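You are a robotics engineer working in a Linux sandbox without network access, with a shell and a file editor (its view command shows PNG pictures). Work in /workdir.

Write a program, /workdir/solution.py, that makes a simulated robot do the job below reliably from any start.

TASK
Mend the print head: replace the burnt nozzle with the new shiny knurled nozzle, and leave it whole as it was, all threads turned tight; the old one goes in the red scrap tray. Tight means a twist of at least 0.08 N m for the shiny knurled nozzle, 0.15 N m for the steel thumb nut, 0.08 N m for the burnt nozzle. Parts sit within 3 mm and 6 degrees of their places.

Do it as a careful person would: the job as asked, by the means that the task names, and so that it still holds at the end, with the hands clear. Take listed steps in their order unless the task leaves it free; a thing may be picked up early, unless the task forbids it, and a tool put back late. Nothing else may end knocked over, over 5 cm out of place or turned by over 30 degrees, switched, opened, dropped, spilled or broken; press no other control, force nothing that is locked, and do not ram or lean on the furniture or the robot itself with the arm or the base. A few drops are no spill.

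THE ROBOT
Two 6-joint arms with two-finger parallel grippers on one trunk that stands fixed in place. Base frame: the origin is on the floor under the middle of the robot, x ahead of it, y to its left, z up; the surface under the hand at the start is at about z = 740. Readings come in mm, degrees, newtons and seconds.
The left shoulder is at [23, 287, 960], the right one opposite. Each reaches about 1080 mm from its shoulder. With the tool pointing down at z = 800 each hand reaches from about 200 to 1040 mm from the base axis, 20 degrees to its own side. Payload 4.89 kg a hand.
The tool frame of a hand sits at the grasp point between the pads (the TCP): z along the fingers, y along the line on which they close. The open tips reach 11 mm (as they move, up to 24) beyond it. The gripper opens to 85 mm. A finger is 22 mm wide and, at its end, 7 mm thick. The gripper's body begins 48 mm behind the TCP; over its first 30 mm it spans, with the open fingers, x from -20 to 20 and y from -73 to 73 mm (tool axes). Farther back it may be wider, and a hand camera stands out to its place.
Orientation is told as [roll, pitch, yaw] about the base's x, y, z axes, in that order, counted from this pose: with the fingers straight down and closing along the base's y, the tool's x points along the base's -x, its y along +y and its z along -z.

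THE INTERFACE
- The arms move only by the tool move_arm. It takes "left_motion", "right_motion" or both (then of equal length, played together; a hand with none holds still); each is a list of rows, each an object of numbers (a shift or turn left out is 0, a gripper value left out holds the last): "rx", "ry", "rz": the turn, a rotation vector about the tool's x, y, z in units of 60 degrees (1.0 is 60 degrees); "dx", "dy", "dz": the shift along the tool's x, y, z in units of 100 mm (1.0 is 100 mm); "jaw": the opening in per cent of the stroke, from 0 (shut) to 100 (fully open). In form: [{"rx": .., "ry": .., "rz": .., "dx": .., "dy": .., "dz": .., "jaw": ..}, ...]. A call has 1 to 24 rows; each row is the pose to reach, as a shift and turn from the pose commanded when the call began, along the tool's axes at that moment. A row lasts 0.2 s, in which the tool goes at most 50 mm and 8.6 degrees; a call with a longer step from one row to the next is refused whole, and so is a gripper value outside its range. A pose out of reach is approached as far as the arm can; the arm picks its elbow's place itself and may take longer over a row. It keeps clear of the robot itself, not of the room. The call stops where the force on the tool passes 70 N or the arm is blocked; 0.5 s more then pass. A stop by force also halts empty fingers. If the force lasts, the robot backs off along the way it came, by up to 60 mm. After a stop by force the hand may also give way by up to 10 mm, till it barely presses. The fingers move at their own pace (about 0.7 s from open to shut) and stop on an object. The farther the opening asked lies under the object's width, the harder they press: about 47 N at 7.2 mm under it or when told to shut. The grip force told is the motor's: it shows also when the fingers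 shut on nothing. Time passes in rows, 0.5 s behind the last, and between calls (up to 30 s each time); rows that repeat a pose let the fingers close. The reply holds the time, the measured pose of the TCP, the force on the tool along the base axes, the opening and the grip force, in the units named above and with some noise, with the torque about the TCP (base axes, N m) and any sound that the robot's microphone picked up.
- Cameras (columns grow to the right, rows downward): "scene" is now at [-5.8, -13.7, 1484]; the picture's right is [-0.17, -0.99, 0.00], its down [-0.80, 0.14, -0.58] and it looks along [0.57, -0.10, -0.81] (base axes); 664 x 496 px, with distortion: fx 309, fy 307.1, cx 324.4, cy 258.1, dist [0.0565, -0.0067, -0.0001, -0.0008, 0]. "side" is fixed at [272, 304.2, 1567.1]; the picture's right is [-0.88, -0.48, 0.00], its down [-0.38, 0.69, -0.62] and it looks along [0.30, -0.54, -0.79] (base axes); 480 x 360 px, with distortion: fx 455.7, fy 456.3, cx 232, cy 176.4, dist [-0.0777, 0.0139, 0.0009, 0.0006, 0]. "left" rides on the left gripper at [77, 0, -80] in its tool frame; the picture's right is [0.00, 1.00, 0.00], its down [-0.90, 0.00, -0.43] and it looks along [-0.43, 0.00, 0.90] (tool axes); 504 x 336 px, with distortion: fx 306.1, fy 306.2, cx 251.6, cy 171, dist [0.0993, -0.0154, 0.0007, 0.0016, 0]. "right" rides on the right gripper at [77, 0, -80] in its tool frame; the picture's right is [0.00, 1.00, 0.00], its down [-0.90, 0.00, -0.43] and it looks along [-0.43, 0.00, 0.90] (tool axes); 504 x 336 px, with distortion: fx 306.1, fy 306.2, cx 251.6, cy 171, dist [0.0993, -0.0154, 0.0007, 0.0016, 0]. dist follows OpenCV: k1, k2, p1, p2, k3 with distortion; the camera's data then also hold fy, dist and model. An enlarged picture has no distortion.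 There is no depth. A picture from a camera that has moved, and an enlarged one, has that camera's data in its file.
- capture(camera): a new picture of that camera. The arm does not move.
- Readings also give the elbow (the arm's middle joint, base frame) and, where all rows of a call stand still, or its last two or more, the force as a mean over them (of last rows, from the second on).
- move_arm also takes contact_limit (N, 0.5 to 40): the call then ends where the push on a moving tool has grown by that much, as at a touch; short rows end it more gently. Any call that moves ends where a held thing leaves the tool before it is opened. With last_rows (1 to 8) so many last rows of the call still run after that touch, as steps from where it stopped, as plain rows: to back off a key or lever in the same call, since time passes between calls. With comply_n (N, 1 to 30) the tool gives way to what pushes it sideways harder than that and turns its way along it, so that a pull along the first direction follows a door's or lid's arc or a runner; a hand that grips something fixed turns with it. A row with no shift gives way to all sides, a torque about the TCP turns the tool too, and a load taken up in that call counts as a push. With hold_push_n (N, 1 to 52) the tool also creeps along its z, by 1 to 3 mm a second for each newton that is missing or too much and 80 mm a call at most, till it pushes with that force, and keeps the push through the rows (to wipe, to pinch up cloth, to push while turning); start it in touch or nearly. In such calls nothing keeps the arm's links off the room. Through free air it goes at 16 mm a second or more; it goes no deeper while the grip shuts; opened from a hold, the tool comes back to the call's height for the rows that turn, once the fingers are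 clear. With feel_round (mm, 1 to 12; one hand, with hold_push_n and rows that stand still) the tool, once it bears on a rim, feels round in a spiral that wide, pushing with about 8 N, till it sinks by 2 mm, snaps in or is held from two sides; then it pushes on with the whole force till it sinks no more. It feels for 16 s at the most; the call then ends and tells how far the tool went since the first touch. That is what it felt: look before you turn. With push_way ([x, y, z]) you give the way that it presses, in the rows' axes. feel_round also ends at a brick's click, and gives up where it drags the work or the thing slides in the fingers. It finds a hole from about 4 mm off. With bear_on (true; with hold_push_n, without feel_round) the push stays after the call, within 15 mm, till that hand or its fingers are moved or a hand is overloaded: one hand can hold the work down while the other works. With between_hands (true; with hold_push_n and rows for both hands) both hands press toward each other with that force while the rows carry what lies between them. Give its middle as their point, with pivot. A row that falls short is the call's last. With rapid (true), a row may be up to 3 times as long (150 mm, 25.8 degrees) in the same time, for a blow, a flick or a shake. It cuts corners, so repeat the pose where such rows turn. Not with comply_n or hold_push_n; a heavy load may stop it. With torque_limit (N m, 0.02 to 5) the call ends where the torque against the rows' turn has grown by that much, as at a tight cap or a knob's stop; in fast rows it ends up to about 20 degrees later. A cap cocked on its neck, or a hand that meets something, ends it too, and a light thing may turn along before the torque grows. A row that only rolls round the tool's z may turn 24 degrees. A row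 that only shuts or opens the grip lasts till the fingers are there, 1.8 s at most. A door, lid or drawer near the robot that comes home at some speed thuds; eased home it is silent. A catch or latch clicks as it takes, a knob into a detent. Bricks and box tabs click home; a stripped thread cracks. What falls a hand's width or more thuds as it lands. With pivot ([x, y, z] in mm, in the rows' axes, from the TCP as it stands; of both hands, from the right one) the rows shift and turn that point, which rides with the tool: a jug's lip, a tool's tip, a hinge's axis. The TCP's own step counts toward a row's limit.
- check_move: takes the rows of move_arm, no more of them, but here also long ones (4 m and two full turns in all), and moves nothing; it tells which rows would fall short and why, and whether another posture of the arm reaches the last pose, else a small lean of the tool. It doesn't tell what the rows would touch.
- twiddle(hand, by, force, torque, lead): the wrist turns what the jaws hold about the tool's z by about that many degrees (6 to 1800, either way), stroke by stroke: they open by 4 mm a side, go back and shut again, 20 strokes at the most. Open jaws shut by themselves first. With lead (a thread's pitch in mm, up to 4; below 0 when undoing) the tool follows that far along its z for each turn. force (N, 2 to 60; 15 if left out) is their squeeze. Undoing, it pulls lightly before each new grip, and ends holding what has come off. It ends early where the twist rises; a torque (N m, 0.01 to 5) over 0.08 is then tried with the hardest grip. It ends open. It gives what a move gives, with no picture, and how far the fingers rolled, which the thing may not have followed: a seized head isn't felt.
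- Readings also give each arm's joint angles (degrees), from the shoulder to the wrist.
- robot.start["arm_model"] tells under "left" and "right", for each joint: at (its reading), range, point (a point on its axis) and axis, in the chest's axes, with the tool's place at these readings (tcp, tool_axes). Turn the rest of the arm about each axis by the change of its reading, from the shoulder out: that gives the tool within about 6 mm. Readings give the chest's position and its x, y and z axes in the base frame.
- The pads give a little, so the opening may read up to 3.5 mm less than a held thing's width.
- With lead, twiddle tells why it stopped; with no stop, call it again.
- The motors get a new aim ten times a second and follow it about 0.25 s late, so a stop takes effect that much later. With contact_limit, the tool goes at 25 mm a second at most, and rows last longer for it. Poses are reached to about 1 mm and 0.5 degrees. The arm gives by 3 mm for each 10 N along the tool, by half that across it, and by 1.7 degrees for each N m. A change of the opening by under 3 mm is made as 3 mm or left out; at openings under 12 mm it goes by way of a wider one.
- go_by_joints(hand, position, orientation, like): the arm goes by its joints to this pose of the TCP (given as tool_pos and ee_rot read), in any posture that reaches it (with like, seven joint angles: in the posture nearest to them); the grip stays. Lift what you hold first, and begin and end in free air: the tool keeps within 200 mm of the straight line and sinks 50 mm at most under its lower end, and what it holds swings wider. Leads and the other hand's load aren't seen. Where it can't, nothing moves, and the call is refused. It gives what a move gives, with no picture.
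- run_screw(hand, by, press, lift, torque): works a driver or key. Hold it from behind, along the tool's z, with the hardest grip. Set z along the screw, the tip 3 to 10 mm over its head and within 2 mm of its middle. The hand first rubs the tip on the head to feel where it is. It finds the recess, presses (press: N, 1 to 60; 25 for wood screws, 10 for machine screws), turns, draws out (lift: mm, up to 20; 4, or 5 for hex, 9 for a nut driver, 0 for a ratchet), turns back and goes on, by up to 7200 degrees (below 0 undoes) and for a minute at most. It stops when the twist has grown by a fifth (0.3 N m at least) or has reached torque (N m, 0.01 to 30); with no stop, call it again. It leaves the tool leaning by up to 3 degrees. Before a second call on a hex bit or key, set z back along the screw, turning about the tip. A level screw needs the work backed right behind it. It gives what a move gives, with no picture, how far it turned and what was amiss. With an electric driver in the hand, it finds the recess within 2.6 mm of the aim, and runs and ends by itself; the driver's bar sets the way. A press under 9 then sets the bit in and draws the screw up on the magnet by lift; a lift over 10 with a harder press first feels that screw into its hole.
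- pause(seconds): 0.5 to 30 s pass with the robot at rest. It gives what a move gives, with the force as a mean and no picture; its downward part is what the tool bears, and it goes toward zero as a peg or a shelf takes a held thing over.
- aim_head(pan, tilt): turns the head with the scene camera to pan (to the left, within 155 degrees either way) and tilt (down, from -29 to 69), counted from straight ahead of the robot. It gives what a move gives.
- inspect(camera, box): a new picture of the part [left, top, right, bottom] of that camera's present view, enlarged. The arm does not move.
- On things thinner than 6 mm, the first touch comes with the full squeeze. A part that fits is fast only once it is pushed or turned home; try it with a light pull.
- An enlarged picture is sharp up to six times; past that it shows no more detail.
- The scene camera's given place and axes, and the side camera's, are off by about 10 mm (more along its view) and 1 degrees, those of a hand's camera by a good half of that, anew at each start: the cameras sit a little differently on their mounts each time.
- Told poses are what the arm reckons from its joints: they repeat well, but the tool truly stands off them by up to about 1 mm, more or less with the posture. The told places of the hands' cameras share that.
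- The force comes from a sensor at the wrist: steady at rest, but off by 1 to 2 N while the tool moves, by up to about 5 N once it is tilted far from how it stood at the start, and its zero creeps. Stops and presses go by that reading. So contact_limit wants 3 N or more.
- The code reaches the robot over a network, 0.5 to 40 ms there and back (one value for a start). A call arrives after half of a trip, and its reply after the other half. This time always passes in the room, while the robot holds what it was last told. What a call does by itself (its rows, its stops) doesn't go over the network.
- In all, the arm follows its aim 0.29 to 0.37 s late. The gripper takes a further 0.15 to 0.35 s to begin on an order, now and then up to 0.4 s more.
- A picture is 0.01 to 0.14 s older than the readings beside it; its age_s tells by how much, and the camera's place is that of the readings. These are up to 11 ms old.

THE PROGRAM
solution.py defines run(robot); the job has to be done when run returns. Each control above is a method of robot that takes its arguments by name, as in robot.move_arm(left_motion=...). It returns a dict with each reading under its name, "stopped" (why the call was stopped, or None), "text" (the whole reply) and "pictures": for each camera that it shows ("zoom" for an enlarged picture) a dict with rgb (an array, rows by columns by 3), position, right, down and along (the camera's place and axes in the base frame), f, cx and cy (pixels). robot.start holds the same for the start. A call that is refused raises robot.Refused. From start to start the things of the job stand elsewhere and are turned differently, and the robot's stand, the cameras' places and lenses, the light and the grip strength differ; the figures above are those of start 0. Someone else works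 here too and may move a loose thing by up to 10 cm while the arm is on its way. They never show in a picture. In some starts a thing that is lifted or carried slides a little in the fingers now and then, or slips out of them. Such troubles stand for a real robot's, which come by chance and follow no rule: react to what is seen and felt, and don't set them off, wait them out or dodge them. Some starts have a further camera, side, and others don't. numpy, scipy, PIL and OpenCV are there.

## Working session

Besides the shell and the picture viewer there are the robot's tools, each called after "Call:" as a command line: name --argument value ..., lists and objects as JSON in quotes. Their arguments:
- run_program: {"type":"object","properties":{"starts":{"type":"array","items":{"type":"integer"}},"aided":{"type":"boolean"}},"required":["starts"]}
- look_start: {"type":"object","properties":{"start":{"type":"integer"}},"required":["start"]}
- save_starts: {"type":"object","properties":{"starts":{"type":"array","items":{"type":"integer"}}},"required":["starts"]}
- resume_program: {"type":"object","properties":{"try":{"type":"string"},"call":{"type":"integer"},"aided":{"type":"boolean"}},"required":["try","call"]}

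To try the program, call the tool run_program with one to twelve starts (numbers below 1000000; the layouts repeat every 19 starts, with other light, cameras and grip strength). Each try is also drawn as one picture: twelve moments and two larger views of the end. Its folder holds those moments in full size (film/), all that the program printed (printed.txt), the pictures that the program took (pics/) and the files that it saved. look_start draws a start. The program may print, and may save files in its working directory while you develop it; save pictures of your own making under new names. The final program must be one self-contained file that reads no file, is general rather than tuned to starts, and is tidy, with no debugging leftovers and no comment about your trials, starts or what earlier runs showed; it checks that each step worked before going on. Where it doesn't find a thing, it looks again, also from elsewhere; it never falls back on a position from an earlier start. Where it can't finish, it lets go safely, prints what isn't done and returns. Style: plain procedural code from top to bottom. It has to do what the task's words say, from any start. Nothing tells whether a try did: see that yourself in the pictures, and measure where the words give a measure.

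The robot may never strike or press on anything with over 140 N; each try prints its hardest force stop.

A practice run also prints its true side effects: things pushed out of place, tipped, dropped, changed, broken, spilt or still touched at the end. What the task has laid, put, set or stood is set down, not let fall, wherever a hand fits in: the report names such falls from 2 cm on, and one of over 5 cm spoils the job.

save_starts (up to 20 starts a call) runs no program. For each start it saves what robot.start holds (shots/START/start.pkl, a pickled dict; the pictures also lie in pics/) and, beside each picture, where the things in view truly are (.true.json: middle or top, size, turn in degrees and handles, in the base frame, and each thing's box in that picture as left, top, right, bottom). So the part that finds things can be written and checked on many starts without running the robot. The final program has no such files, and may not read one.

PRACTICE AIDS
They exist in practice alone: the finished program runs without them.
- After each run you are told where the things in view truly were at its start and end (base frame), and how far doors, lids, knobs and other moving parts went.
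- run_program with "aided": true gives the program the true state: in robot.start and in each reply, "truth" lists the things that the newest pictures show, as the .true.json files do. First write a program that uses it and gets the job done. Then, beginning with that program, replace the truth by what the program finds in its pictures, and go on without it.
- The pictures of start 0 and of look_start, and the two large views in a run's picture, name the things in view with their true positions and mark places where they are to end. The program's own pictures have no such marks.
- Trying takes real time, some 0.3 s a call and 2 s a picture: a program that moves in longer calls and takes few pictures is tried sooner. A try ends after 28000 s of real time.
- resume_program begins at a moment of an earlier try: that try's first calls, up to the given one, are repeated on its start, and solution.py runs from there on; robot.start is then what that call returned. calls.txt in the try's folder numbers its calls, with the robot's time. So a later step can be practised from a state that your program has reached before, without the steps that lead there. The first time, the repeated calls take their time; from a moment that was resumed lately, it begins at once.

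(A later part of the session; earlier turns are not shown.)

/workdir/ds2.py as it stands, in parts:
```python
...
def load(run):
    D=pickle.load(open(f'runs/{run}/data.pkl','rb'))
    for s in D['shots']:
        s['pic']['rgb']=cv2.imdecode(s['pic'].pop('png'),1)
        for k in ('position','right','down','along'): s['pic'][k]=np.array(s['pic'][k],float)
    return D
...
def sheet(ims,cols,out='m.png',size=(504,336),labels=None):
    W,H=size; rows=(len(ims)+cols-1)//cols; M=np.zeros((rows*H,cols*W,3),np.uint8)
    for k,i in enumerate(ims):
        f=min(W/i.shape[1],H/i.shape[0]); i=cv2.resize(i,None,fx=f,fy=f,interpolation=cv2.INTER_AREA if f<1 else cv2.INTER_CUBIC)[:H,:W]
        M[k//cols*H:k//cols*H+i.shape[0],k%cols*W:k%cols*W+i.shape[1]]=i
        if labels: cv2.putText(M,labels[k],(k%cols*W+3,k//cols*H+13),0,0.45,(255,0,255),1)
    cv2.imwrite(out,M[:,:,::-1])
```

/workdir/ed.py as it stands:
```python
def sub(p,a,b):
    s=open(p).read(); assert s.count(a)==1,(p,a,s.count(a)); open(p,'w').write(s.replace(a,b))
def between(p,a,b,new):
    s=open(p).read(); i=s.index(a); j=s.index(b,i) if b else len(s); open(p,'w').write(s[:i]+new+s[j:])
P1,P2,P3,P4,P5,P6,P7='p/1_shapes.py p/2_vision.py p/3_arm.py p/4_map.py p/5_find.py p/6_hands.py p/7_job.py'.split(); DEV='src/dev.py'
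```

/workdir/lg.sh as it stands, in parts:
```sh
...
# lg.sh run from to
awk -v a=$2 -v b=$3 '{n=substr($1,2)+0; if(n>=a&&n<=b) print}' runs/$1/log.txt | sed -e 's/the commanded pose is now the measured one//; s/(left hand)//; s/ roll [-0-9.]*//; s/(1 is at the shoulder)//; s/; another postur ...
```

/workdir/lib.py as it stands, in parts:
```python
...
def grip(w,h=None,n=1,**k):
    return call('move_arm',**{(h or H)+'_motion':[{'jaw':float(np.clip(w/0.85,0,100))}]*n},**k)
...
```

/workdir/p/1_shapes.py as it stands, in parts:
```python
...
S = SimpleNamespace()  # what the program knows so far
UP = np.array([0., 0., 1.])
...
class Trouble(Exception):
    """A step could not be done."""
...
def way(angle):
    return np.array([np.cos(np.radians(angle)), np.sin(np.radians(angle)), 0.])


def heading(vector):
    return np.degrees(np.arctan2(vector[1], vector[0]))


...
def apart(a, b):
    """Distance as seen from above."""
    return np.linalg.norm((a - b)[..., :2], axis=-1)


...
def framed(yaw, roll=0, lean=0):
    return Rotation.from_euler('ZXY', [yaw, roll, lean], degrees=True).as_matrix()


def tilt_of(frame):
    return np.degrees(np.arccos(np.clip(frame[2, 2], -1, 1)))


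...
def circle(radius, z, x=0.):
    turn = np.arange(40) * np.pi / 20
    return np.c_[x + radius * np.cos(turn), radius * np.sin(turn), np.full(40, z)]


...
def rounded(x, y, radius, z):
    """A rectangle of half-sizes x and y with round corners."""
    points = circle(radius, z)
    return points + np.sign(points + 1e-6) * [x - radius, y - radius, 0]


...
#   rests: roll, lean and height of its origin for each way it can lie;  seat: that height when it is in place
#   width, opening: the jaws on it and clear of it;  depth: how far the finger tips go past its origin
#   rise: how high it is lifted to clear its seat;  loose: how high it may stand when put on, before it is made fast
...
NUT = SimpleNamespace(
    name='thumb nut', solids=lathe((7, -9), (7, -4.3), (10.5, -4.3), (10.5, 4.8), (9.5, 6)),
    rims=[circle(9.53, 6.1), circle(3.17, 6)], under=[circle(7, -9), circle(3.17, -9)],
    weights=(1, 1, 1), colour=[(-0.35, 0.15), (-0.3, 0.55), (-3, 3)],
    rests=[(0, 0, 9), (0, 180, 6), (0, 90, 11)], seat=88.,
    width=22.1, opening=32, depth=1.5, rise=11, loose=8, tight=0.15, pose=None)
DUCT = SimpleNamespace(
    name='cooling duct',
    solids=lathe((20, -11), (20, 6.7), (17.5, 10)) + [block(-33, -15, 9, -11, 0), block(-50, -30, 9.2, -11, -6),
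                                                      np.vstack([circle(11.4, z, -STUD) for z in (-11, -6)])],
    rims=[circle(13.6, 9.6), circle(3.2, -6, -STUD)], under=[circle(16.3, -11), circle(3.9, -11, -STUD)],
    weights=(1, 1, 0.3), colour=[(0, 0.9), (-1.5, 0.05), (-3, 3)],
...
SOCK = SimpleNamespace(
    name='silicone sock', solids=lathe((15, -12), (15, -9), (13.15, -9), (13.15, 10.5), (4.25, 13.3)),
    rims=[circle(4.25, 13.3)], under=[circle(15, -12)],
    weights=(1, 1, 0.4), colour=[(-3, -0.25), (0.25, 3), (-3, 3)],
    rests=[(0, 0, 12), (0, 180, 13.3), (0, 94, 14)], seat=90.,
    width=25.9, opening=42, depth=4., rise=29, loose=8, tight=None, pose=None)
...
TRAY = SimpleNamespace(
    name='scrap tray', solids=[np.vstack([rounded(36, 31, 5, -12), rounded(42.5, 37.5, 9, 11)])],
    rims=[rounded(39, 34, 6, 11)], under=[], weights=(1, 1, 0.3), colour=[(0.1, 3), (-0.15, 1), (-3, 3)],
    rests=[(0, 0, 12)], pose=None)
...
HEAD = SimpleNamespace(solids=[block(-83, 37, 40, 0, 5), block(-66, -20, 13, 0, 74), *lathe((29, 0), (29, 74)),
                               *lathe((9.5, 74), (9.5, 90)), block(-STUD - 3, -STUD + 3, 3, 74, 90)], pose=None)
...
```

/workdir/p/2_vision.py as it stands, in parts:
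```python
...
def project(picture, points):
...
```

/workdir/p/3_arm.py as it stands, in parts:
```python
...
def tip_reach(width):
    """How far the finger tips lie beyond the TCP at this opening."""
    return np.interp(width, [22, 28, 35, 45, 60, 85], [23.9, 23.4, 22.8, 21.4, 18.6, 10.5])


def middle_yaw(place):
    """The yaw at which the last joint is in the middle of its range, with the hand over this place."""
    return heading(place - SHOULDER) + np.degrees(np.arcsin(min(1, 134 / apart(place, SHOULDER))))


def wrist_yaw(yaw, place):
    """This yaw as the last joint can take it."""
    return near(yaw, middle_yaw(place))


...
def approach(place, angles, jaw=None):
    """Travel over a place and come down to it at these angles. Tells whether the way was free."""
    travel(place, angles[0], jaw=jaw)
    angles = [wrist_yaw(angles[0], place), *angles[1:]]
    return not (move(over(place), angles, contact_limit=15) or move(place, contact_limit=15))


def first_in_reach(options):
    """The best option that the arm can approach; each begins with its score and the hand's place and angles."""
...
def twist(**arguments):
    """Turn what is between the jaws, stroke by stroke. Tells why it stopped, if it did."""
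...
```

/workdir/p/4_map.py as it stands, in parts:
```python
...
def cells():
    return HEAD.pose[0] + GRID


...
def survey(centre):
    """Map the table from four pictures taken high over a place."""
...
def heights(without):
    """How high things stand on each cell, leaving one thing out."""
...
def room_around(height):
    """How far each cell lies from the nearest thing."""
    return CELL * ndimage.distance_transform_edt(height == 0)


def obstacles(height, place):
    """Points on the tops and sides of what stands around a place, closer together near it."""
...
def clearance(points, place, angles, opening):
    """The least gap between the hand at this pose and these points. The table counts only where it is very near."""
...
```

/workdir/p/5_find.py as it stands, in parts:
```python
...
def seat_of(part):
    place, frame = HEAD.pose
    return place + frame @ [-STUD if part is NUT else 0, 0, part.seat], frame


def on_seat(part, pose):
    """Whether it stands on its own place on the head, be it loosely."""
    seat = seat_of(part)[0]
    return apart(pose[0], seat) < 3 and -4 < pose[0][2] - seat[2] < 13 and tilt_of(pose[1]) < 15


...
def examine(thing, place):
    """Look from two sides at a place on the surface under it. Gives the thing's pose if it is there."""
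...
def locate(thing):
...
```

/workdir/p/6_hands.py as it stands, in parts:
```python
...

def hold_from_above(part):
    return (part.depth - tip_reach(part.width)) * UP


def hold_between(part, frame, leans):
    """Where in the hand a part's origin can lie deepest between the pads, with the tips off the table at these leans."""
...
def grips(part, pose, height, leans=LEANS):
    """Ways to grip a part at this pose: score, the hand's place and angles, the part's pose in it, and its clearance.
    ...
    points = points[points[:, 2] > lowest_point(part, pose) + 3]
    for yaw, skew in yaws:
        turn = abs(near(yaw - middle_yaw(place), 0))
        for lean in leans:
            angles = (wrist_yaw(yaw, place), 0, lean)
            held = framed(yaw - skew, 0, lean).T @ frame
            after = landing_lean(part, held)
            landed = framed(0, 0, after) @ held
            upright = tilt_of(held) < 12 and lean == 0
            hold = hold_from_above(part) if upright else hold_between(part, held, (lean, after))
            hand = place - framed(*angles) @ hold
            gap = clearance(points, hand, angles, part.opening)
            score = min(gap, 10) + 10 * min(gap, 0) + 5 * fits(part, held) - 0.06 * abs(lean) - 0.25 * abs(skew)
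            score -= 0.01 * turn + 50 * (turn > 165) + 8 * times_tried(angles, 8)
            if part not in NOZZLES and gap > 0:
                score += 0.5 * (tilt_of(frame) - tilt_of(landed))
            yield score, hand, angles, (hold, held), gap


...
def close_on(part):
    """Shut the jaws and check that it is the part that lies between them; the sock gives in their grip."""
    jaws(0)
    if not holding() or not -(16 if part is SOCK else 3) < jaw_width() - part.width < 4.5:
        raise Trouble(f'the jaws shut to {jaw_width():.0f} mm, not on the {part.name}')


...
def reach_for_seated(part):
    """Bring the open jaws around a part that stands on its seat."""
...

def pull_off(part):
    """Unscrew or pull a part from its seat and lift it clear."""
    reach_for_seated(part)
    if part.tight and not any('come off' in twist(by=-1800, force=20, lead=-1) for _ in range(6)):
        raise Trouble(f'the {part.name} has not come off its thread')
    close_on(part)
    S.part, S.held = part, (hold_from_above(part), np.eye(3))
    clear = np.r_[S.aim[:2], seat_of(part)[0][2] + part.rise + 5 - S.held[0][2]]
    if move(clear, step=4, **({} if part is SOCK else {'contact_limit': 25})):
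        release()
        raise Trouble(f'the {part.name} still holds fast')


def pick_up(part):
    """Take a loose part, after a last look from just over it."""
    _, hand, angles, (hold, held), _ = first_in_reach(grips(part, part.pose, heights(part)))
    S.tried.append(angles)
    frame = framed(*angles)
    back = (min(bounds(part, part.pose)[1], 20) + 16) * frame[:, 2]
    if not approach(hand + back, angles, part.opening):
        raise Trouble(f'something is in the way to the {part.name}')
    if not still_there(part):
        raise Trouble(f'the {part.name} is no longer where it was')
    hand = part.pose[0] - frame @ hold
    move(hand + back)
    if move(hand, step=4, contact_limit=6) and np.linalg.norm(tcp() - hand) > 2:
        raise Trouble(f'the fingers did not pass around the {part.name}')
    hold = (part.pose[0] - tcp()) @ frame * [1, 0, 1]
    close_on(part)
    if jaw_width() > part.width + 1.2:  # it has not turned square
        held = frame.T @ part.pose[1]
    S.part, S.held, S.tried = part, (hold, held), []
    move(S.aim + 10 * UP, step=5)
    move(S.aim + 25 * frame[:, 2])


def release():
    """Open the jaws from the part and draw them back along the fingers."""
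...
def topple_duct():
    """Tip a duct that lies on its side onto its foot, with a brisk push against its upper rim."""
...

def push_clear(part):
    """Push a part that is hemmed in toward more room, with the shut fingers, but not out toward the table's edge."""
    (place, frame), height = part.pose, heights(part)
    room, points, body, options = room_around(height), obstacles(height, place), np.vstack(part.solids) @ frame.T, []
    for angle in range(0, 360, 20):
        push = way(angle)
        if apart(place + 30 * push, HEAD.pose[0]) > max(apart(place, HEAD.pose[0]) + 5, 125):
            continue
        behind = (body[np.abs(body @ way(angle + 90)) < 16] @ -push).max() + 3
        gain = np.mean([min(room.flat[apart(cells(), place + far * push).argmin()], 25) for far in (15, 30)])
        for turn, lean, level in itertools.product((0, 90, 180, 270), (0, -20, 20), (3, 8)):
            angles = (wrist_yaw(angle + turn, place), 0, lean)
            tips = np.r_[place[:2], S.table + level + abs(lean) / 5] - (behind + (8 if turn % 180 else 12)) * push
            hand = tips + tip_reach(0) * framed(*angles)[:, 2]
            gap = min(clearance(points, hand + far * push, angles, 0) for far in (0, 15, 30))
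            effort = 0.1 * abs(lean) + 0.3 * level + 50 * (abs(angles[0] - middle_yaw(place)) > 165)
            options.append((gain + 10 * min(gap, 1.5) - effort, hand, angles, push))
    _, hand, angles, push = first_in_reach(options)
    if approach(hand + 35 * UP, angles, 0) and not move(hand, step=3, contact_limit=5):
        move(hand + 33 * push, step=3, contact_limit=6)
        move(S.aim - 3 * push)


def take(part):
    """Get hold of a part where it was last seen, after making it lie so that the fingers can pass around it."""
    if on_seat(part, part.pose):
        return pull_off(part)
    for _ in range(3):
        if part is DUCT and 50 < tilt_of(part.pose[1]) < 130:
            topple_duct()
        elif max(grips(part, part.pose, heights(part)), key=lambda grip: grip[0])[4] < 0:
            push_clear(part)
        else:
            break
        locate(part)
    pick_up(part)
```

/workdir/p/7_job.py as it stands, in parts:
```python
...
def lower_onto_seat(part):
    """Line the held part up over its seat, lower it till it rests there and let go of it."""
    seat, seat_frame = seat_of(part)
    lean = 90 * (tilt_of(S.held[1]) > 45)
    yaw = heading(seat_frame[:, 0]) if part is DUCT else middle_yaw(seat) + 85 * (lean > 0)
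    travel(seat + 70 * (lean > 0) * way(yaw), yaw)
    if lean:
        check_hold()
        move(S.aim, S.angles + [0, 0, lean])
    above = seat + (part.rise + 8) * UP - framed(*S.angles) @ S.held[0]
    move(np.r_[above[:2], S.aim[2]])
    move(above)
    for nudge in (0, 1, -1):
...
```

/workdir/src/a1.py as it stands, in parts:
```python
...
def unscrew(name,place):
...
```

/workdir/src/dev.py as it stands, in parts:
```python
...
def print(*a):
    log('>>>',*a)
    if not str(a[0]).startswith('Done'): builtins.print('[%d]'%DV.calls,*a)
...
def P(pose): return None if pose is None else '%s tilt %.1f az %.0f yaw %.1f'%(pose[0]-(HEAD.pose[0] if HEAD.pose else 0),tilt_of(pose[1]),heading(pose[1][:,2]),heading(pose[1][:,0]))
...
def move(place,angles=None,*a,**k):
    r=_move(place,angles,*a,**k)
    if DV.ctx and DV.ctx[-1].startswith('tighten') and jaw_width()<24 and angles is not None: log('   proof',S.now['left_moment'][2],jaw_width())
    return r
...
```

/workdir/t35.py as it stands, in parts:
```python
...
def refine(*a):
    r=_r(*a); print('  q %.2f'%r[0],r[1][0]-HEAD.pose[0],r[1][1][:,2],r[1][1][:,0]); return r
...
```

View /workdir/m.png

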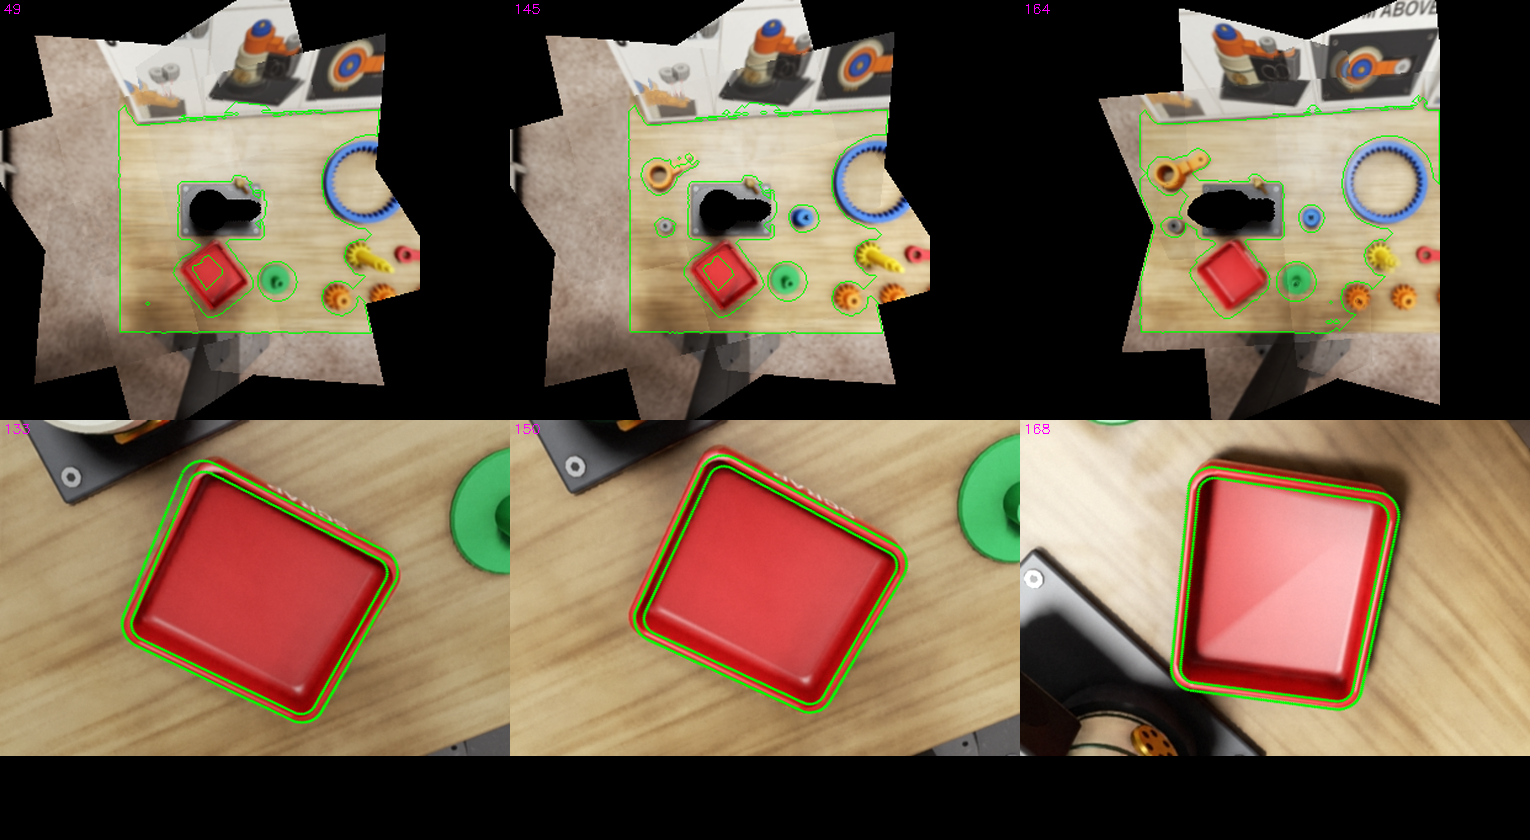

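```bash
cd /workdir && grep -h "twiddle" runs/038_start{39,41,52}/log.txt | sed -e 's/(left hand)//' | cut -c1-260; cat > t37.py <<'E'
exec(open("ds2.py").read())
ims=[];lab=[]; import pickle
DATA=[]
for run in ['038_start%d'%s for s in (38,39,41,44,45,48,52,55)]+['024_start%d'%s for s in (20,23,24,25,27,28,29)]:
    D=load(run); s0=D['shots'][0]; mount={k:s0['pic'][k]@s0['R'] for k in('right','down','along')}; mount['position']=(s0['pic']['position']-s0['tcp'])@s0['R']
    def pic(s):
        p={**s['pic'],**{k:s['R']@v for k,v in mount.items()}}; p['position']=p['position']+s['tcp']; return p
    sh=D['shots']
    for i,s in enumerate(sh):
        if 'examine:scrap tray' in s['tag'] and s['fits']:
            DATA.append(dict(run=run,pics=[pic(sh[i-1]),pic(s)],err=s['err'],head=s['head'],truth=s['truth']['scrap tray'],fit=s['fits'][0],tone=D['maps'][0]['tone']))
pickle.dump(DATA,open('tray.pkl','wb')); print(len(DATA))
for d in DATA[3:12:2]:
  S.mount_error=d['err']; t=d['truth']; F=framed(t['yaw']); c=np.r_[t['centre'][:2],d['head'][0][2]+24]
  for p in d['pics'][1:]:
    g=np.stack(np.meshgrid(np.arange(-50,50,.2),np.arange(-45,45,.2),[0.]),-1)[:,:,0]
    px=project(p,c+g@F.T).astype(np.float32); im=cv2.remap(p['rgb'],px,None,cv2.INTER_CUBIC)
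    for r,col in((rounded(42.5,37.5,9,0),(0,255,0)),(rounded(39,34,6,0),(0,255,255))):
        for q in r: cv2.circle(im,(int((q[0]+50)*5),int((q[1]+45)*5)),1,col,-1)
    ims.append(im)
sheet(ims,3,size=(500,450))
E
timeout 300 python3 t37.py
```

```text
[52 168]     twiddle fingers rolled: -871.0 | strokes: 7 F [0.4, 0.0, -0.5] M 0.01 w 32.5 z 853.0
[53 231]     twiddle fingers rolled: -720.0 | strokes: 5 F [0.8, 0.2, -0.6] M 0.02 w 32.5 z 855.6
[54 290]     twiddle fingers rolled: -720.0 | strokes: 5 | stopped: it has come off its thread and is still held F [0.3, 0.4, -0.4] M 0.0 w 21.2 z 863.0
[137 527]     twiddle fingers rolled: -871.0 | strokes: 7 F [-0.1, 0.4, -0.2] M 0.01 w 22.5 z 858.0
[138 588]     twiddle fingers rolled: -720.0 | strokes: 5 | stopped: it has come off its thread and is still held F [0.6, 0.0, -1.1] M 0.0 w 14.8 z 864.9
[194 748]     twiddle fingers rolled: 1050.0 | strokes: 7 F [0.9, 0.4, 0.3] M 0.01 w 22.5 z 857.4
[195 794]     twiddle fingers rolled: 381.0 | strokes: 5 | stopped: the twist at the wrist rose to the torque asked for F [0.7, 0.4, 0.4] M 0.0 w 22.5 z 856.6
[314 1091]     twiddle fingers rolled: 1050.0 | strokes: 7 F [1.0, 0.4, -0.1] M 0.0 w 32.8 z 853.4
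[315 1154]     twiddle fingers rolled: 900.0 | strokes: 6 F [0.3, 0.0, -0.4] M 0.0 w 33.2 z 852.4
[316 1188]     twiddle fingers rolled: 201.0 | strokes: 4 | stopped: the twist at the wrist rose to the torque asked for F [0.8, 0.4, -0.5] M 0.01 w 32.5 z 852.0
[53 166]     twiddle fingers rolled: -871.0 | strokes: 7 F [-0.2, -0.2, -0.2] M 0.01 w 32.8 z 853.2
[54 243]     twiddle fingers rolled: -900.0 | strokes: 6 F [-0.3, 0.0, -0.6] M -0.01 w 32.8 z 856.7
[55 289]     twiddle fingers rolled: -540.0 | strokes: 4 | stopped: it has come off its thread and is still held F [-0.4, 0.1, -1.1] M -0.02 w 22.1 z 863.4
[137 524]     twiddle fingers rolled: -871.0 | strokes: 7 F [-0.6, 0.3, -0.4] M -0.01 w 22.1 z 859.0
[138 583]     twiddle fingers rolled: -720.0 | strokes: 5 | stopped: it has come off its thread and is still held F [-1.0, -0.1, -1.2] M -0.02 w 14.8 z 865.7
[193 739]     twiddle fingers rolled: 1050.0 | strokes: 7 F [-0.9, -0.5, -0.8] M -0.01 w 22.4 z 857.1
[194 785]     twiddle fingers rolled: 387.0 | strokes: 5 | stopped: the twist at the wrist rose to the torque asked for F [0.0, 0.1, -1.3] M 0.02 w 22.4 z 856.8
[309 1062]     twiddle fingers rolled: 1050.0 | strokes: 7 F [-0.7, -0.3, -1.2] M -0.01 w 32.5 z 855.6
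[310 1125]     twiddle fingers rolled: 900.0 | strokes: 6 F [-0.8, -0.4, -1.3] M 0.0 w 32.5 z 853.5
[311 1160]     twiddle fingers rolled: 202.0 | strokes: 4 | stopped: the twist at the wrist rose to the torque asked for F [-0.7, -0.5, -1.5] M 0.0 w 32.5 z 853.3
[53 159]     twiddle fingers rolled: -870.0 | strokes: 6 F [-0.6, 0.0, -0.3] M 0.02 w 32.9 z 854.1
[54 222]     twiddle fingers rolled: -720.0 | strokes: 5 F [-0.5, -0.1, -0.1] M -0.01 w 33.6 z 856.7
[55 282]     twiddle fingers rolled: -720.0 | strokes: 5 | stopped: it has come off its thread and is still held F [-0.5, -0.4, -0.7] M 0.0 w 22.0 z 864.3
[138 520]     twiddle fingers rolled: -871.0 | strokes: 7 F [-0.6, 0.2, 0.1] M 0.02 w 22.4 z 857.4
[139 580]     twiddle fingers rolled: -720.0 | strokes: 5 | stopped: it has come off its thread and is still held F [-1.0, 0.3, -0.5] M 0.0 w 14.8 z 864.5
[195 737]     twiddle fingers rolled: 1050.0 | strokes: 7 F [-0.4, 0.0, -0.2] M 0.01 w 22.4 z 856.8
[196 783]     twiddle fingers rolled: 380.0 | strokes: 5 | stopped: the twist at the wrist rose to the torque asked for F [-0.9, 0.1, -0.1] M 0.01 w 22.4 z 856.1
[313 1072]     twiddle fingers rolled: 1050.0 | strokes: 7 F [-0.6, -0.5, -0.1] M -0.01 w 32.5 z 854.6
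[314 1136]     twiddle fingers rolled: 900.0 | strokes: 6 F [-0.7, -0.6, -0.5] M 0.0 w 32.5 z 852.4
[315 1169]     twiddle fingers rolled: 181.0 | strokes: 4 | stopped: the twist at the wrist rose to the torque asked for F [-0.5, -0.4, -0.7] M -0.01 w 32.5 z 851.9
32
```

View /workdir/m.png

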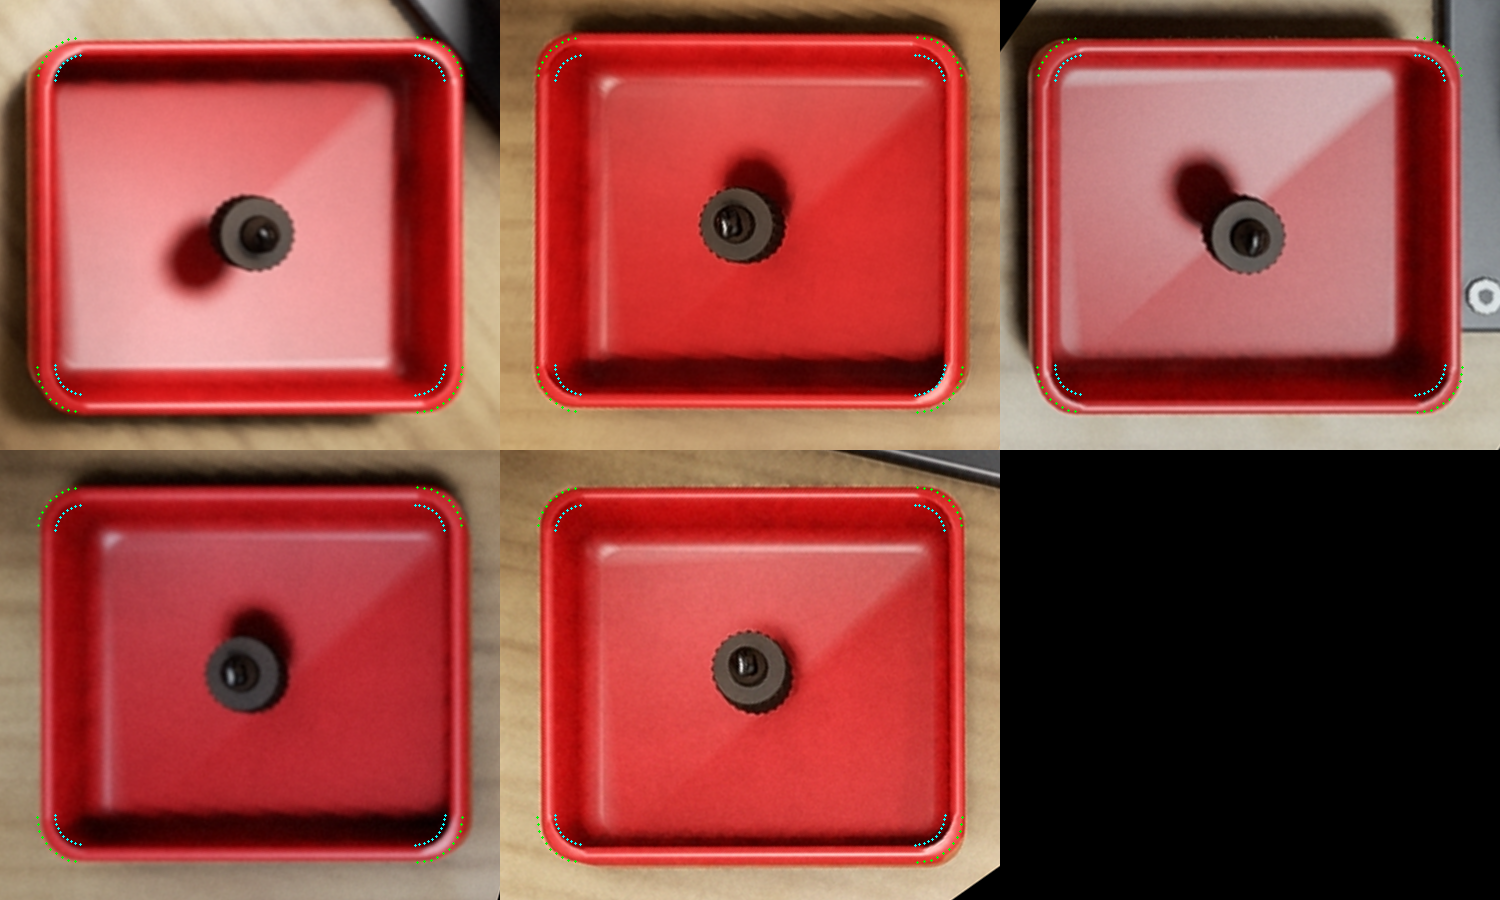

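```bash
cd /workdir && cat > t38.py <<'E'
exec(open("ds2.py").read())
DATA=pickle.load(open('tray.pkl','rb'))[::2]+pickle.load(open('tray.pkl','rb'))[1:2]
from multiprocessing import Pool
def ev(par):
    bx,tz,ix=par
    TRAY.solids=[np.vstack([rounded(bx,bx-5,bx-34,-12),rounded(42.5,37.5,8.5,tz)])]; TRAY.rims=[rounded(ix,ix-5,ix-34,12)]
    qs=[];es=[]
    for d in DATA:
        S.mount_error=d['err']; t=d['truth']; pose=(np.r_[t['centre'][:2],d['head'][0][2]+12],framed(t['yaw']))
        q,p=refine(d['pics'],TRAY,pose,[2,2,0,0,0,6]); qs.append(q); es.append(apart(p[0],pose[0]))
    return par,np.mean(qs).round(3),np.min(qs).round(3),np.max(es).round(2)
with Pool(6) as P:
    for r in P.map(ev,[(36,11,39),(39,11,39),(40,11,39),(41,11,39),(42.4,11,39),(40,10,39),(40,12,39),(40,11,38),(40,11,38.5),(40,11,39.5),(40,11,40),(40,11,40.5)]): print(r)
E
nproc; OMP_NUM_THREADS=1 timeout 550 python3 t38.py
```

```text
2
((36, 11, 39), np.float64(0.452), np.float64(0.361), np.float64(1.15))
((39, 11, 39), np.float64(0.451), np.float64(0.354), np.float64(1.15))
((40, 11, 39), np.float64(0.43), np.float64(0.33), np.float64(1.0))
((41, 11, 39), np.float64(0.453), np.float64(0.369), np.float64(1.28))
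((42.4, 11, 39), np.float64(0.427), np.float64(0.355), np.float64(1.38))
((40, 10, 39), np.float64(0.419), np.float64(0.319), np.float64(1.0))
((40, 12, 39), np.float64(0.412), np.float64(0.318), np.float64(1.12))
((40, 11, 38), np.float64(0.345), np.float64(0.281), np.float64(1.17))
((40, 11, 38.5), np.float64(0.376), np.float64(0.297), np.float64(1.08))
((40, 11, 39.5), np.float64(0.528), np.float64(0.414), np.float64(1.29))
((40, 11, 40), np.float64(0.534), np.float64(0.353), np.float64(1.24))
((40, 11, 40.5), np.float64(0.416), np.float64(0.329), np.float64(1.04))
```

```bash
cd /workdir && sed -i 's/for r in P.map(ev,\[.*\]): print(r)/for r in P.map(ev,[(36,11,39.7),(38,11,39.7),(41,11,39.7),(41.5,11,39.7),(41,11.4,39.7),(41,10.6,39.7)]): print(r)/; s/Pool(6)/Pool(2)/' t38.py && OMP_NUM_THREADS=1 timeout 550 python3 t38.py
```

```text
((36, 11, 39.7), np.float64(0.569), np.float64(0.441), np.float64(1.3))
((38, 11, 39.7), np.float64(0.569), np.float64(0.441), np.float64(1.3))
((41, 11, 39.7), np.float64(0.597), np.float64(0.482), np.float64(1.22))
((41.5, 11, 39.7), np.float64(0.577), np.float64(0.439), np.float64(1.3))
((41, 11.4, 39.7), np.float64(0.611), np.float64(0.471), np.float64(1.22))
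((41, 10.6, 39.7), np.float64(0.585), np.float64(0.484), np.float64(1.22))
```

```bash
cd /workdir && cp -r p p_bak38 && python3 - <<'E'
from ed import *
sub(P1,"solids=[np.vstack([rounded(36, 31, 5, -12), rounded(42.5, 37.5, 9, 11)])],\n    rims=[rounded(39, 34, 6, 11)]","solids=[np.vstack([rounded(41, 36, 7, -12), rounded(42.5, 37.5, 8.5, 11.4)])],\n    rims=[rounded(39.7, 34.7, 5.7, 12)]")
sub(P1,"depth: how far the finger tips go past its origin","depth: how far the finger tips go past its origin on its seat")
sub(P6,'''def hold_from_above(part):
    return (part.depth - tip_reach(part.width)) * UP
''','''def hold_from_above(part, deeper=0.):
    return (part.depth + deeper - tip_reach(part.width)) * UP
''')
sub(P6,'''            upright = tilt_of(held) < 12 and lean == 0
            hold = hold_from_above(part) if upright else hold_between(part, held, (lean, after))
''','''            if tilt_of(held) < 12 and lean == 0:
                hold = hold_from_above(part, 4.5 if part is NUT else 0)
            else:
                hold = hold_between(part, held, (lean, after))
''')
between(P6,'def pull_off','def pick_up','''def unscrew(part):
    """Turn a part off its thread, with the fingers sinking around it as it rises. Tells how far they have sunk."""
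    start, sunk = S.aim, 0.
    for _ in range(6):
        if 'come off' in twist(by=-1800, force=20, lead=-1):
            return sunk
        back = np.clip(S.aim[2] - start[2], 0, 4.5 - sunk)
        move(np.r_[start[:2], S.aim[2] - back], S.angles * [1, 0, 0])
        sunk += back
    raise Trouble(f'the {part.name} has not come off its thread')


def pull_off(part):
    """Unscrew or pull a part from its seat and lift it clear."""
    reach_for_seated(part)
    hold = hold_from_above(part, unscrew(part) if part.tight else 0)
    close_on(part)
    S.part, S.held = part, (hold, np.eye(3))
    clear = np.r_[S.aim[:2], seat_of(part)[0][2] + part.rise + 5 - hold[2]]
    if move(clear, step=4, **({} if part is SOCK else {'contact_limit': 25})):
        release()
        raise Trouble(f'the {part.name} still holds fast')


''')
sub(P7,"yaw = heading(seat_frame[:, 0]) if part is DUCT else middle_yaw","yaw = heading(seat_frame[:, 0]) if part in (DUCT, NUT) else middle_yaw")
between(P6,'def push_clear','','''def push_clear(part):
    """Push a part that is hemmed in toward more room, with the shut fingers, but not out toward the table's edge."""
    (place, frame), height = part.pose, heights(part)
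    room, points, body, options = room_around(height), obstacles(height, place), np.vstack(part.solids) @ frame.T, []
    for angle in range(0, 360, 20):
        push = way(angle)
        behind = (body[np.abs(body @ way(angle + 90)) < 16] @ -push).max() + 3
        if behind > 30 or apart(place + 30 * push, HEAD.pose[0]) > max(apart(place, HEAD.pose[0]) + 5, 125):
            continue
        gain = np.mean([min(room.flat[apart(cells(), place + far * push).argmin()], 25) for far in (15, 30)])
        gain += min(max(grip[4] for grip in grips(part, (place + 30 * push, frame), height, [0])), 8)
        for turn, lean, level in itertools.product((0, 90, 180, 270), (0, -20, 20), (3, 8)):
            angles = (wrist_yaw(angle + turn, place), 0, lean)
            tips = np.r_[place[:2], S.table + level + abs(lean) / 5] - (behind + (8 if turn % 180 else 12)) * push
            hand = tips + tip_reach(0) * framed(*angles)[:, 2]
            gap = min(clearance(points, hand + far * push, angles, 0) for far in (0, 15, 30))
            effort = 0.1 * abs(lean) + 0.3 * level + 50 * (abs(angles[0] - middle_yaw(place)) > 165)
            options.append((gain + 10 * min(gap, 1.5) - effort, hand, angles, push))
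    _, hand, angles, push = first_in_reach(options)
    if approach(hand + 35 * UP, angles, 0) and not move(hand, step=3, contact_limit=5):
        move(hand + 33 * push, step=3, contact_limit=6)
        move(S.aim - 3 * push)


def hemmed_in(part):
    return max(grips(part, part.pose, heights(part)), key=lambda grip: grip[0])[4] < 0


def take(part):
    """Get hold of a part where it was last seen, after making it lie so that the fingers can pass around it."""
    if on_seat(part, part.pose):
        return pull_off(part)
    if hemmed_in(part):
        survey(part.pose[0])
    for _ in range(3):
        if part is DUCT and 50 < tilt_of(part.pose[1]) < 130:
            topple_duct()
        elif hemmed_in(part):
            push_clear(part)
        else:
            break
        locate(part)
    pick_up(part)


''')
E
cat > t39.py <<'E'
exec(open("ds2.py").read())
DATA=pickle.load(open('tray.pkl','rb')); travel=lambda *a,**k:None; S.angles=np.zeros(3); S.held=None
_r=refine
def refine(*a):
    r=_r(*a); print('q %.2f'%r[0],end=' '); return r
for d in DATA:
    S.mount_error=d['err']; HEAD.pose=d['head']; S.table=HEAD.pose[0][2]; S.table_tone=d['tone']; t=d['truth']
    it=iter(d['pics']); close_up=lambda *a:next(it)
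    p=examine(TRAY,np.r_[t['centre'][:2],S.table]+[8,-8,0])
    print(d['run'],None if p is None else (p[0]-t['centre'],round(tilt_of(p[1]),1)))
E
timeout 500 python3 t39.py
```

```text
q 0.61 038_start38 (array([0.29, 0.06, 0.42]), np.float64(0.9))
q 0.64 038_start38 (array([ 0.15, -0.04,  0.08]), np.float64(0.9))
q 0.51 038_start38 (array([0.39, 0.21, 0.23]), np.float64(0.8))
q 0.54 038_start38 (array([ 0.18,  0.25, -0.13]), np.float64(1.5))
q 0.68 038_start39 (array([-0.88,  0.83, -0.28]), np.float64(0.5))
q 0.67 038_start39 (array([-0.82,  0.71, -0.37]), np.float64(0.3))
q 0.62 038_start41 (array([0.28, 0.09, 0.63]), np.float64(0.7))
q 0.65 038_start41 (array([0.36, 0.31, 0.78]), np.float64(0.9))
q 0.65 038_start44 (array([-0.37, -0.16,  0.22]), np.float64(0.4))
q 0.59 038_start44 (array([-0.17, -0.19, -0.32]), np.float64(0.4))
q 0.68 038_start45 (array([-0.39, -0.62,  0.91]), np.float64(0.7))
q 0.74 038_start45 (array([-0.25, -0.34,  1.  ]), np.float64(1.0))
q 0.67 038_start48 (array([-0.13, -0.77,  1.29]), np.float64(0.5))
q 0.65 038_start48 (array([ 0.12, -0.67,  0.94]), np.float64(0.3))
q 0.69 038_start52 (array([-0.01, -0.22,  0.38]), np.float64(0.6))
q 0.67 038_start52 (array([0.08, 0.04, 0.24]), np.float64(1.0))
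q 0.57 038_start55 (array([-0.27, -0.06, -0.49]), np.float64(1.0))
q 0.65 038_start55 (array([-0.25,  0.43, -1.  ]), np.float64(1.1))
q 0.68 024_start20 (array([0.18, 0.11, 0.54]), np.float64(0.0))
q 0.64 024_start20 (array([0.64, 0.29, 0.24]), np.float64(1.1))
q 0.61 024_start23 (array([0.47, 0.18, 0.43]), np.float64(1.9))
q 0.63 024_start23 (array([0.48, 0.09, 0.51]), np.float64(2.1))
q 0.52 024_start24 (array([-0.38, -0.08,  1.69]), np.float64(1.7))
q 0.57 024_start24 (array([ 0.04, -0.11,  0.87]), np.float64(2.3))
q 0.44 024_start25 (array([-0.63,  0.36, -0.74]), np.float64(0.6))
q 0.60 024_start25 (array([-0.04,  0.5 ,  0.21]), np.float64(0.7))
q 0.62 024_start27 (array([-0.14, -0.45,  0.68]), np.float64(0.8))
q 0.60 024_start27 (array([-0.01, -0.52,  0.55]), np.float64(0.9))
q 0.62 024_start28 (array([-0.14,  0.09,  0.31]), np.float64(0.4))
q 0.62 024_start28 (array([-0.34,  0.03, -0.05]), np.float64(0.5))
q 0.64 024_start29 (array([0.24, 0.28, 0.08]), np.float64(0.2))
q 0.45 024_start29 (array([-0.68,  0.03, -0.52]), np.float64(2.2))
```

```bash
cd /workdir && ls && wc -l p/*.py && cat mk.sh && cat src/dev.py | head -120
```

```text
__pycache__
cal0.pkl
cal1.pkl
ds.py
ds2.py
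e1.py
e2.py
e3.py
e4.py
e5.py
ed.py
exp.py
geo.py
ik.py
lg.sh
lib.py
log.txt
m.png
m2.py
m3.py
mk.sh
mkres.py
mont.py
o1.txt
o2.txt
p
p_bak23
p_bak25
p_bak29
p_bak38
pics
runs
s1.py
shots
solution.py
src
st.py
start0
t1.py
t10.py
t11.py
t12.py
t13.py
t14.py
t15.py
t16.py
t17.py
t18.py
t19.py
t2.py
t20.py
t21.py
t22.py
t3.py
t30.py
t31.py
t32.py
t33.py
t34.py
t35.py
t36.py
t37.py
t38.py
t39.py
t4.py
t5.py
t6.py
t7.py
t8.py
tab.py
tray.pkl
v1.py
v2.py
vm.py
vs.py
  136 p/1_shapes.py
  159 p/2_vision.py
  157 p/3_arm.py
  121 p/4_map.py
  248 p/5_find.py
  283 p/6_hands.py
  203 p/7_job.py
 1307 total
#!/bin/sh
# mk.sh [extra files] : build solution.py
cd /workdir; cat p/[1-9]*.py "$@" > solution.py; python3 -m py_compile solution.py && wc -l solution.py


# ================================================================= dev harness
import pickle, traceback, time as _time, builtins
np.set_printoptions(precision=2,suppress=True,linewidth=170)
DV=SimpleNamespace(calls=0,truth={},shots=[],log=open('log.txt','w'),maps=[],notes=[],ctx=[],inject={})
def log(*a): builtins.print('[%d %.0f]'%(DV.calls,S.now['time_s']),*a,file=DV.log,flush=True)
def print(*a):
    log('>>>',*a)
    if not str(a[0]).startswith('Done'): builtins.print('[%d]'%DV.calls,*a)
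TNAME={'thumb nut':'steel thumb nut','cooling duct':'cooling duct','silicone sock':'silicone sock','burnt nozzle':'burnt nozzle','new nozzle':'shiny knurled nozzle','scrap tray':'scrap tray'}
def truth_err(thing,pose):
    t=DV.truth.get(TNAME.get(getattr(thing,'name',''),''))
    if not t or pose is None: return ''
    return 'err %s truetilt %s'%(bounds(thing,pose)[0]-t['centre'],t['tilt'])
_act=act
def act(control,**a):
    DV.calls+=1
    if DV.calls>2500: raise RuntimeError('too many calls')
    r=_act(control,**a)
    for t in r.get('truth') or []: DV.truth[t['name']]=t
    if control in('capture','inspect'):
        pic=r['pictures']['zoom' if control=='inspect' else a['camera']]
        p={k:v for k,v in pic.items() if k!='rgb'}; p['png']=cv2.imencode('.png',pic['rgb'])[1]
        DV.shots.append(dict(tag=' '.join(DV.ctx[-2:]),pic=p,tcp=tcp(),R=hand_frame(),w=jaw_width(),truth=dict(DV.truth),call=DV.calls,err=S.mount_error.copy(),held=S.held,head=HEAD.pose,fits=[]))
    else:
        ex=[l for l in r['text'].split('\n') if not l.startswith(('left_','right_','chest','head pan','time_s','left joints','right joints'))]
        if ex and ex!=['every row is in reach']: log('   ',control,' | '.join(ex).replace('the force on the tool changed by as much as was asked; the commanded pose now lies on the row\'s line, as far along as the tool got','touch')[:300],'F',S.now['left_contact_force'],'M',S.now['left_moment'][2],'w',jaw_width(),'z',tcp()[2])
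    return r
def wrap(name,show=None,before=None):
    f=globals()[name]
    def g(*a,**k):
        DV.ctx.append(name+(':'+a[0].name if a and hasattr(a[0],'name') else ''))
        if before: before(*a,**k)
        try: r=f(*a,**k)
        finally: tag=DV.ctx.pop()
        if show: log(tag,show(r,*a,**k))
        return r
    globals()[name]=g
def P(pose): return None if pose is None else '%s tilt %.1f az %.0f yaw %.1f'%(pose[0]-(HEAD.pose[0] if HEAD.pose else 0),tilt_of(pose[1]),heading(pose[1][:,2]),heading(pose[1][:,0]))
def H(pose): return '%s pitch %.1f roll %.1f yaw %.1f'%(pose[0],pitch_of(pose[1]),np.degrees(np.arcsin(pose[1][1,2])),heading(pose[1][:,0]))
_refine=refine
def refine(pictures,shape,pose,freedom):
    q,r=_refine(pictures,shape,pose,freedom)
    DV.notes.append('%.2f'%q); DV.shots[-1]['fits'].append((getattr(shape,'name','whole'),q,r))
    return q,r
def notes():
    n=' '.join(DV.notes); DV.notes.clear(); return 'q['+n+']'
def held_truth():
    t=DV.truth.get(TNAME[S.part.name])
    return '' if not t else 'err %s truetilt %s'%(bounds(S.part,S.held)[0]-(t['centre']-tcp())@hand_frame(),t['tilt'])
wrap('find_head',lambda r:(P(HEAD.pose),HEAD.pose[0],notes()))
wrap('calibrate',lambda r,p,d:(S.mount_error,HEAD.pose[0],round(heading(HEAD.pose[1][:,0]),2)))
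wrap('examine',lambda r,t,p:'%s -> %s %s %s'%((p-HEAD.pose[0]).round(),P(r),notes(),truth_err(t,r)))
def keep_map(r,c):
    DV.maps.append(dict(call=DV.calls,bare=np.packbits(S.bare),colours=S.colours.astype(np.float16),clutter=S.clutter.astype(np.uint16),head=HEAD.pose,tone=S.table_tone,truth=dict(DV.truth))); return S.table_tone
wrap('survey',keep_map)
wrap('likely_places',lambda r,t:([(x-HEAD.pose[0])[:2].round().tolist() for x in r[:5]],'true',(np.array(DV.truth[TNAME[t.name]]['centre'])-HEAD.pose[0]).round() if TNAME[t.name] in DV.truth else ''))
wrap('first_in_reach',lambda r,*a:'score %.1f hand %s angles %s %s'%(r[0],r[1]-HEAD.pose[0],np.array(r[2]),(H(r[3])+' gap %.1f'%r[4] if len(r)>4 else r[3]) if len(r)>3 else ''))
wrap('still_there',lambda r,t:'%s %s %s'%(r,notes(),truth_err(t,t.pose)))
wrap('pick_up',lambda r,p:'%s w %.1f %s %s'%(H(S.held),jaw_width(),notes(),held_truth()))
wrap('check_hold',lambda r:'%s %s w %.1f gf %.0f %s %s'%(r,H(S.held),jaw_width(),S.now['left_finger_force'],notes(),held_truth()))
wrap('release',None,lambda:log('release',S.part.name,'low %.1f'%(lowest_point(S.part,(tcp()+hand_frame()@S.held[0],hand_frame()@S.held[1]))-S.table),'at',tcp()+hand_frame()@S.held[0]-seat_of(S.part)[0]))
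wrap('push_clear',lambda r,p:'F %s'%S.now['left_contact_force']); wrap('topple_duct',lambda r:'')
for n in('pull_off','lower_onto_seat','press_sock','measure_head'): wrap(n)
wrap('tighten',lambda r,p:'')
_move=move
def move(place,angles=None,*a,**k):
    r=_move(place,angles,*a,**k)
    if DV.ctx and DV.ctx[-1].startswith('tighten') and jaw_width()<24 and angles is not None: log('   proof',S.now['left_moment'][2],jaw_width())
    return r
_run=run
def run(robot):
    DV.truth={t['name']:t for t in robot.start.get('truth') or []}; DV.truth0=dict(DV.truth)
    try: _run(robot)
    except Exception: traceback.print_exc(); traceback.print_exc(file=DV.log)
    pickle.dump(dict(shots=DV.shots,maps=DV.maps,truth0=DV.truth0),open('data.pkl','wb'))
```

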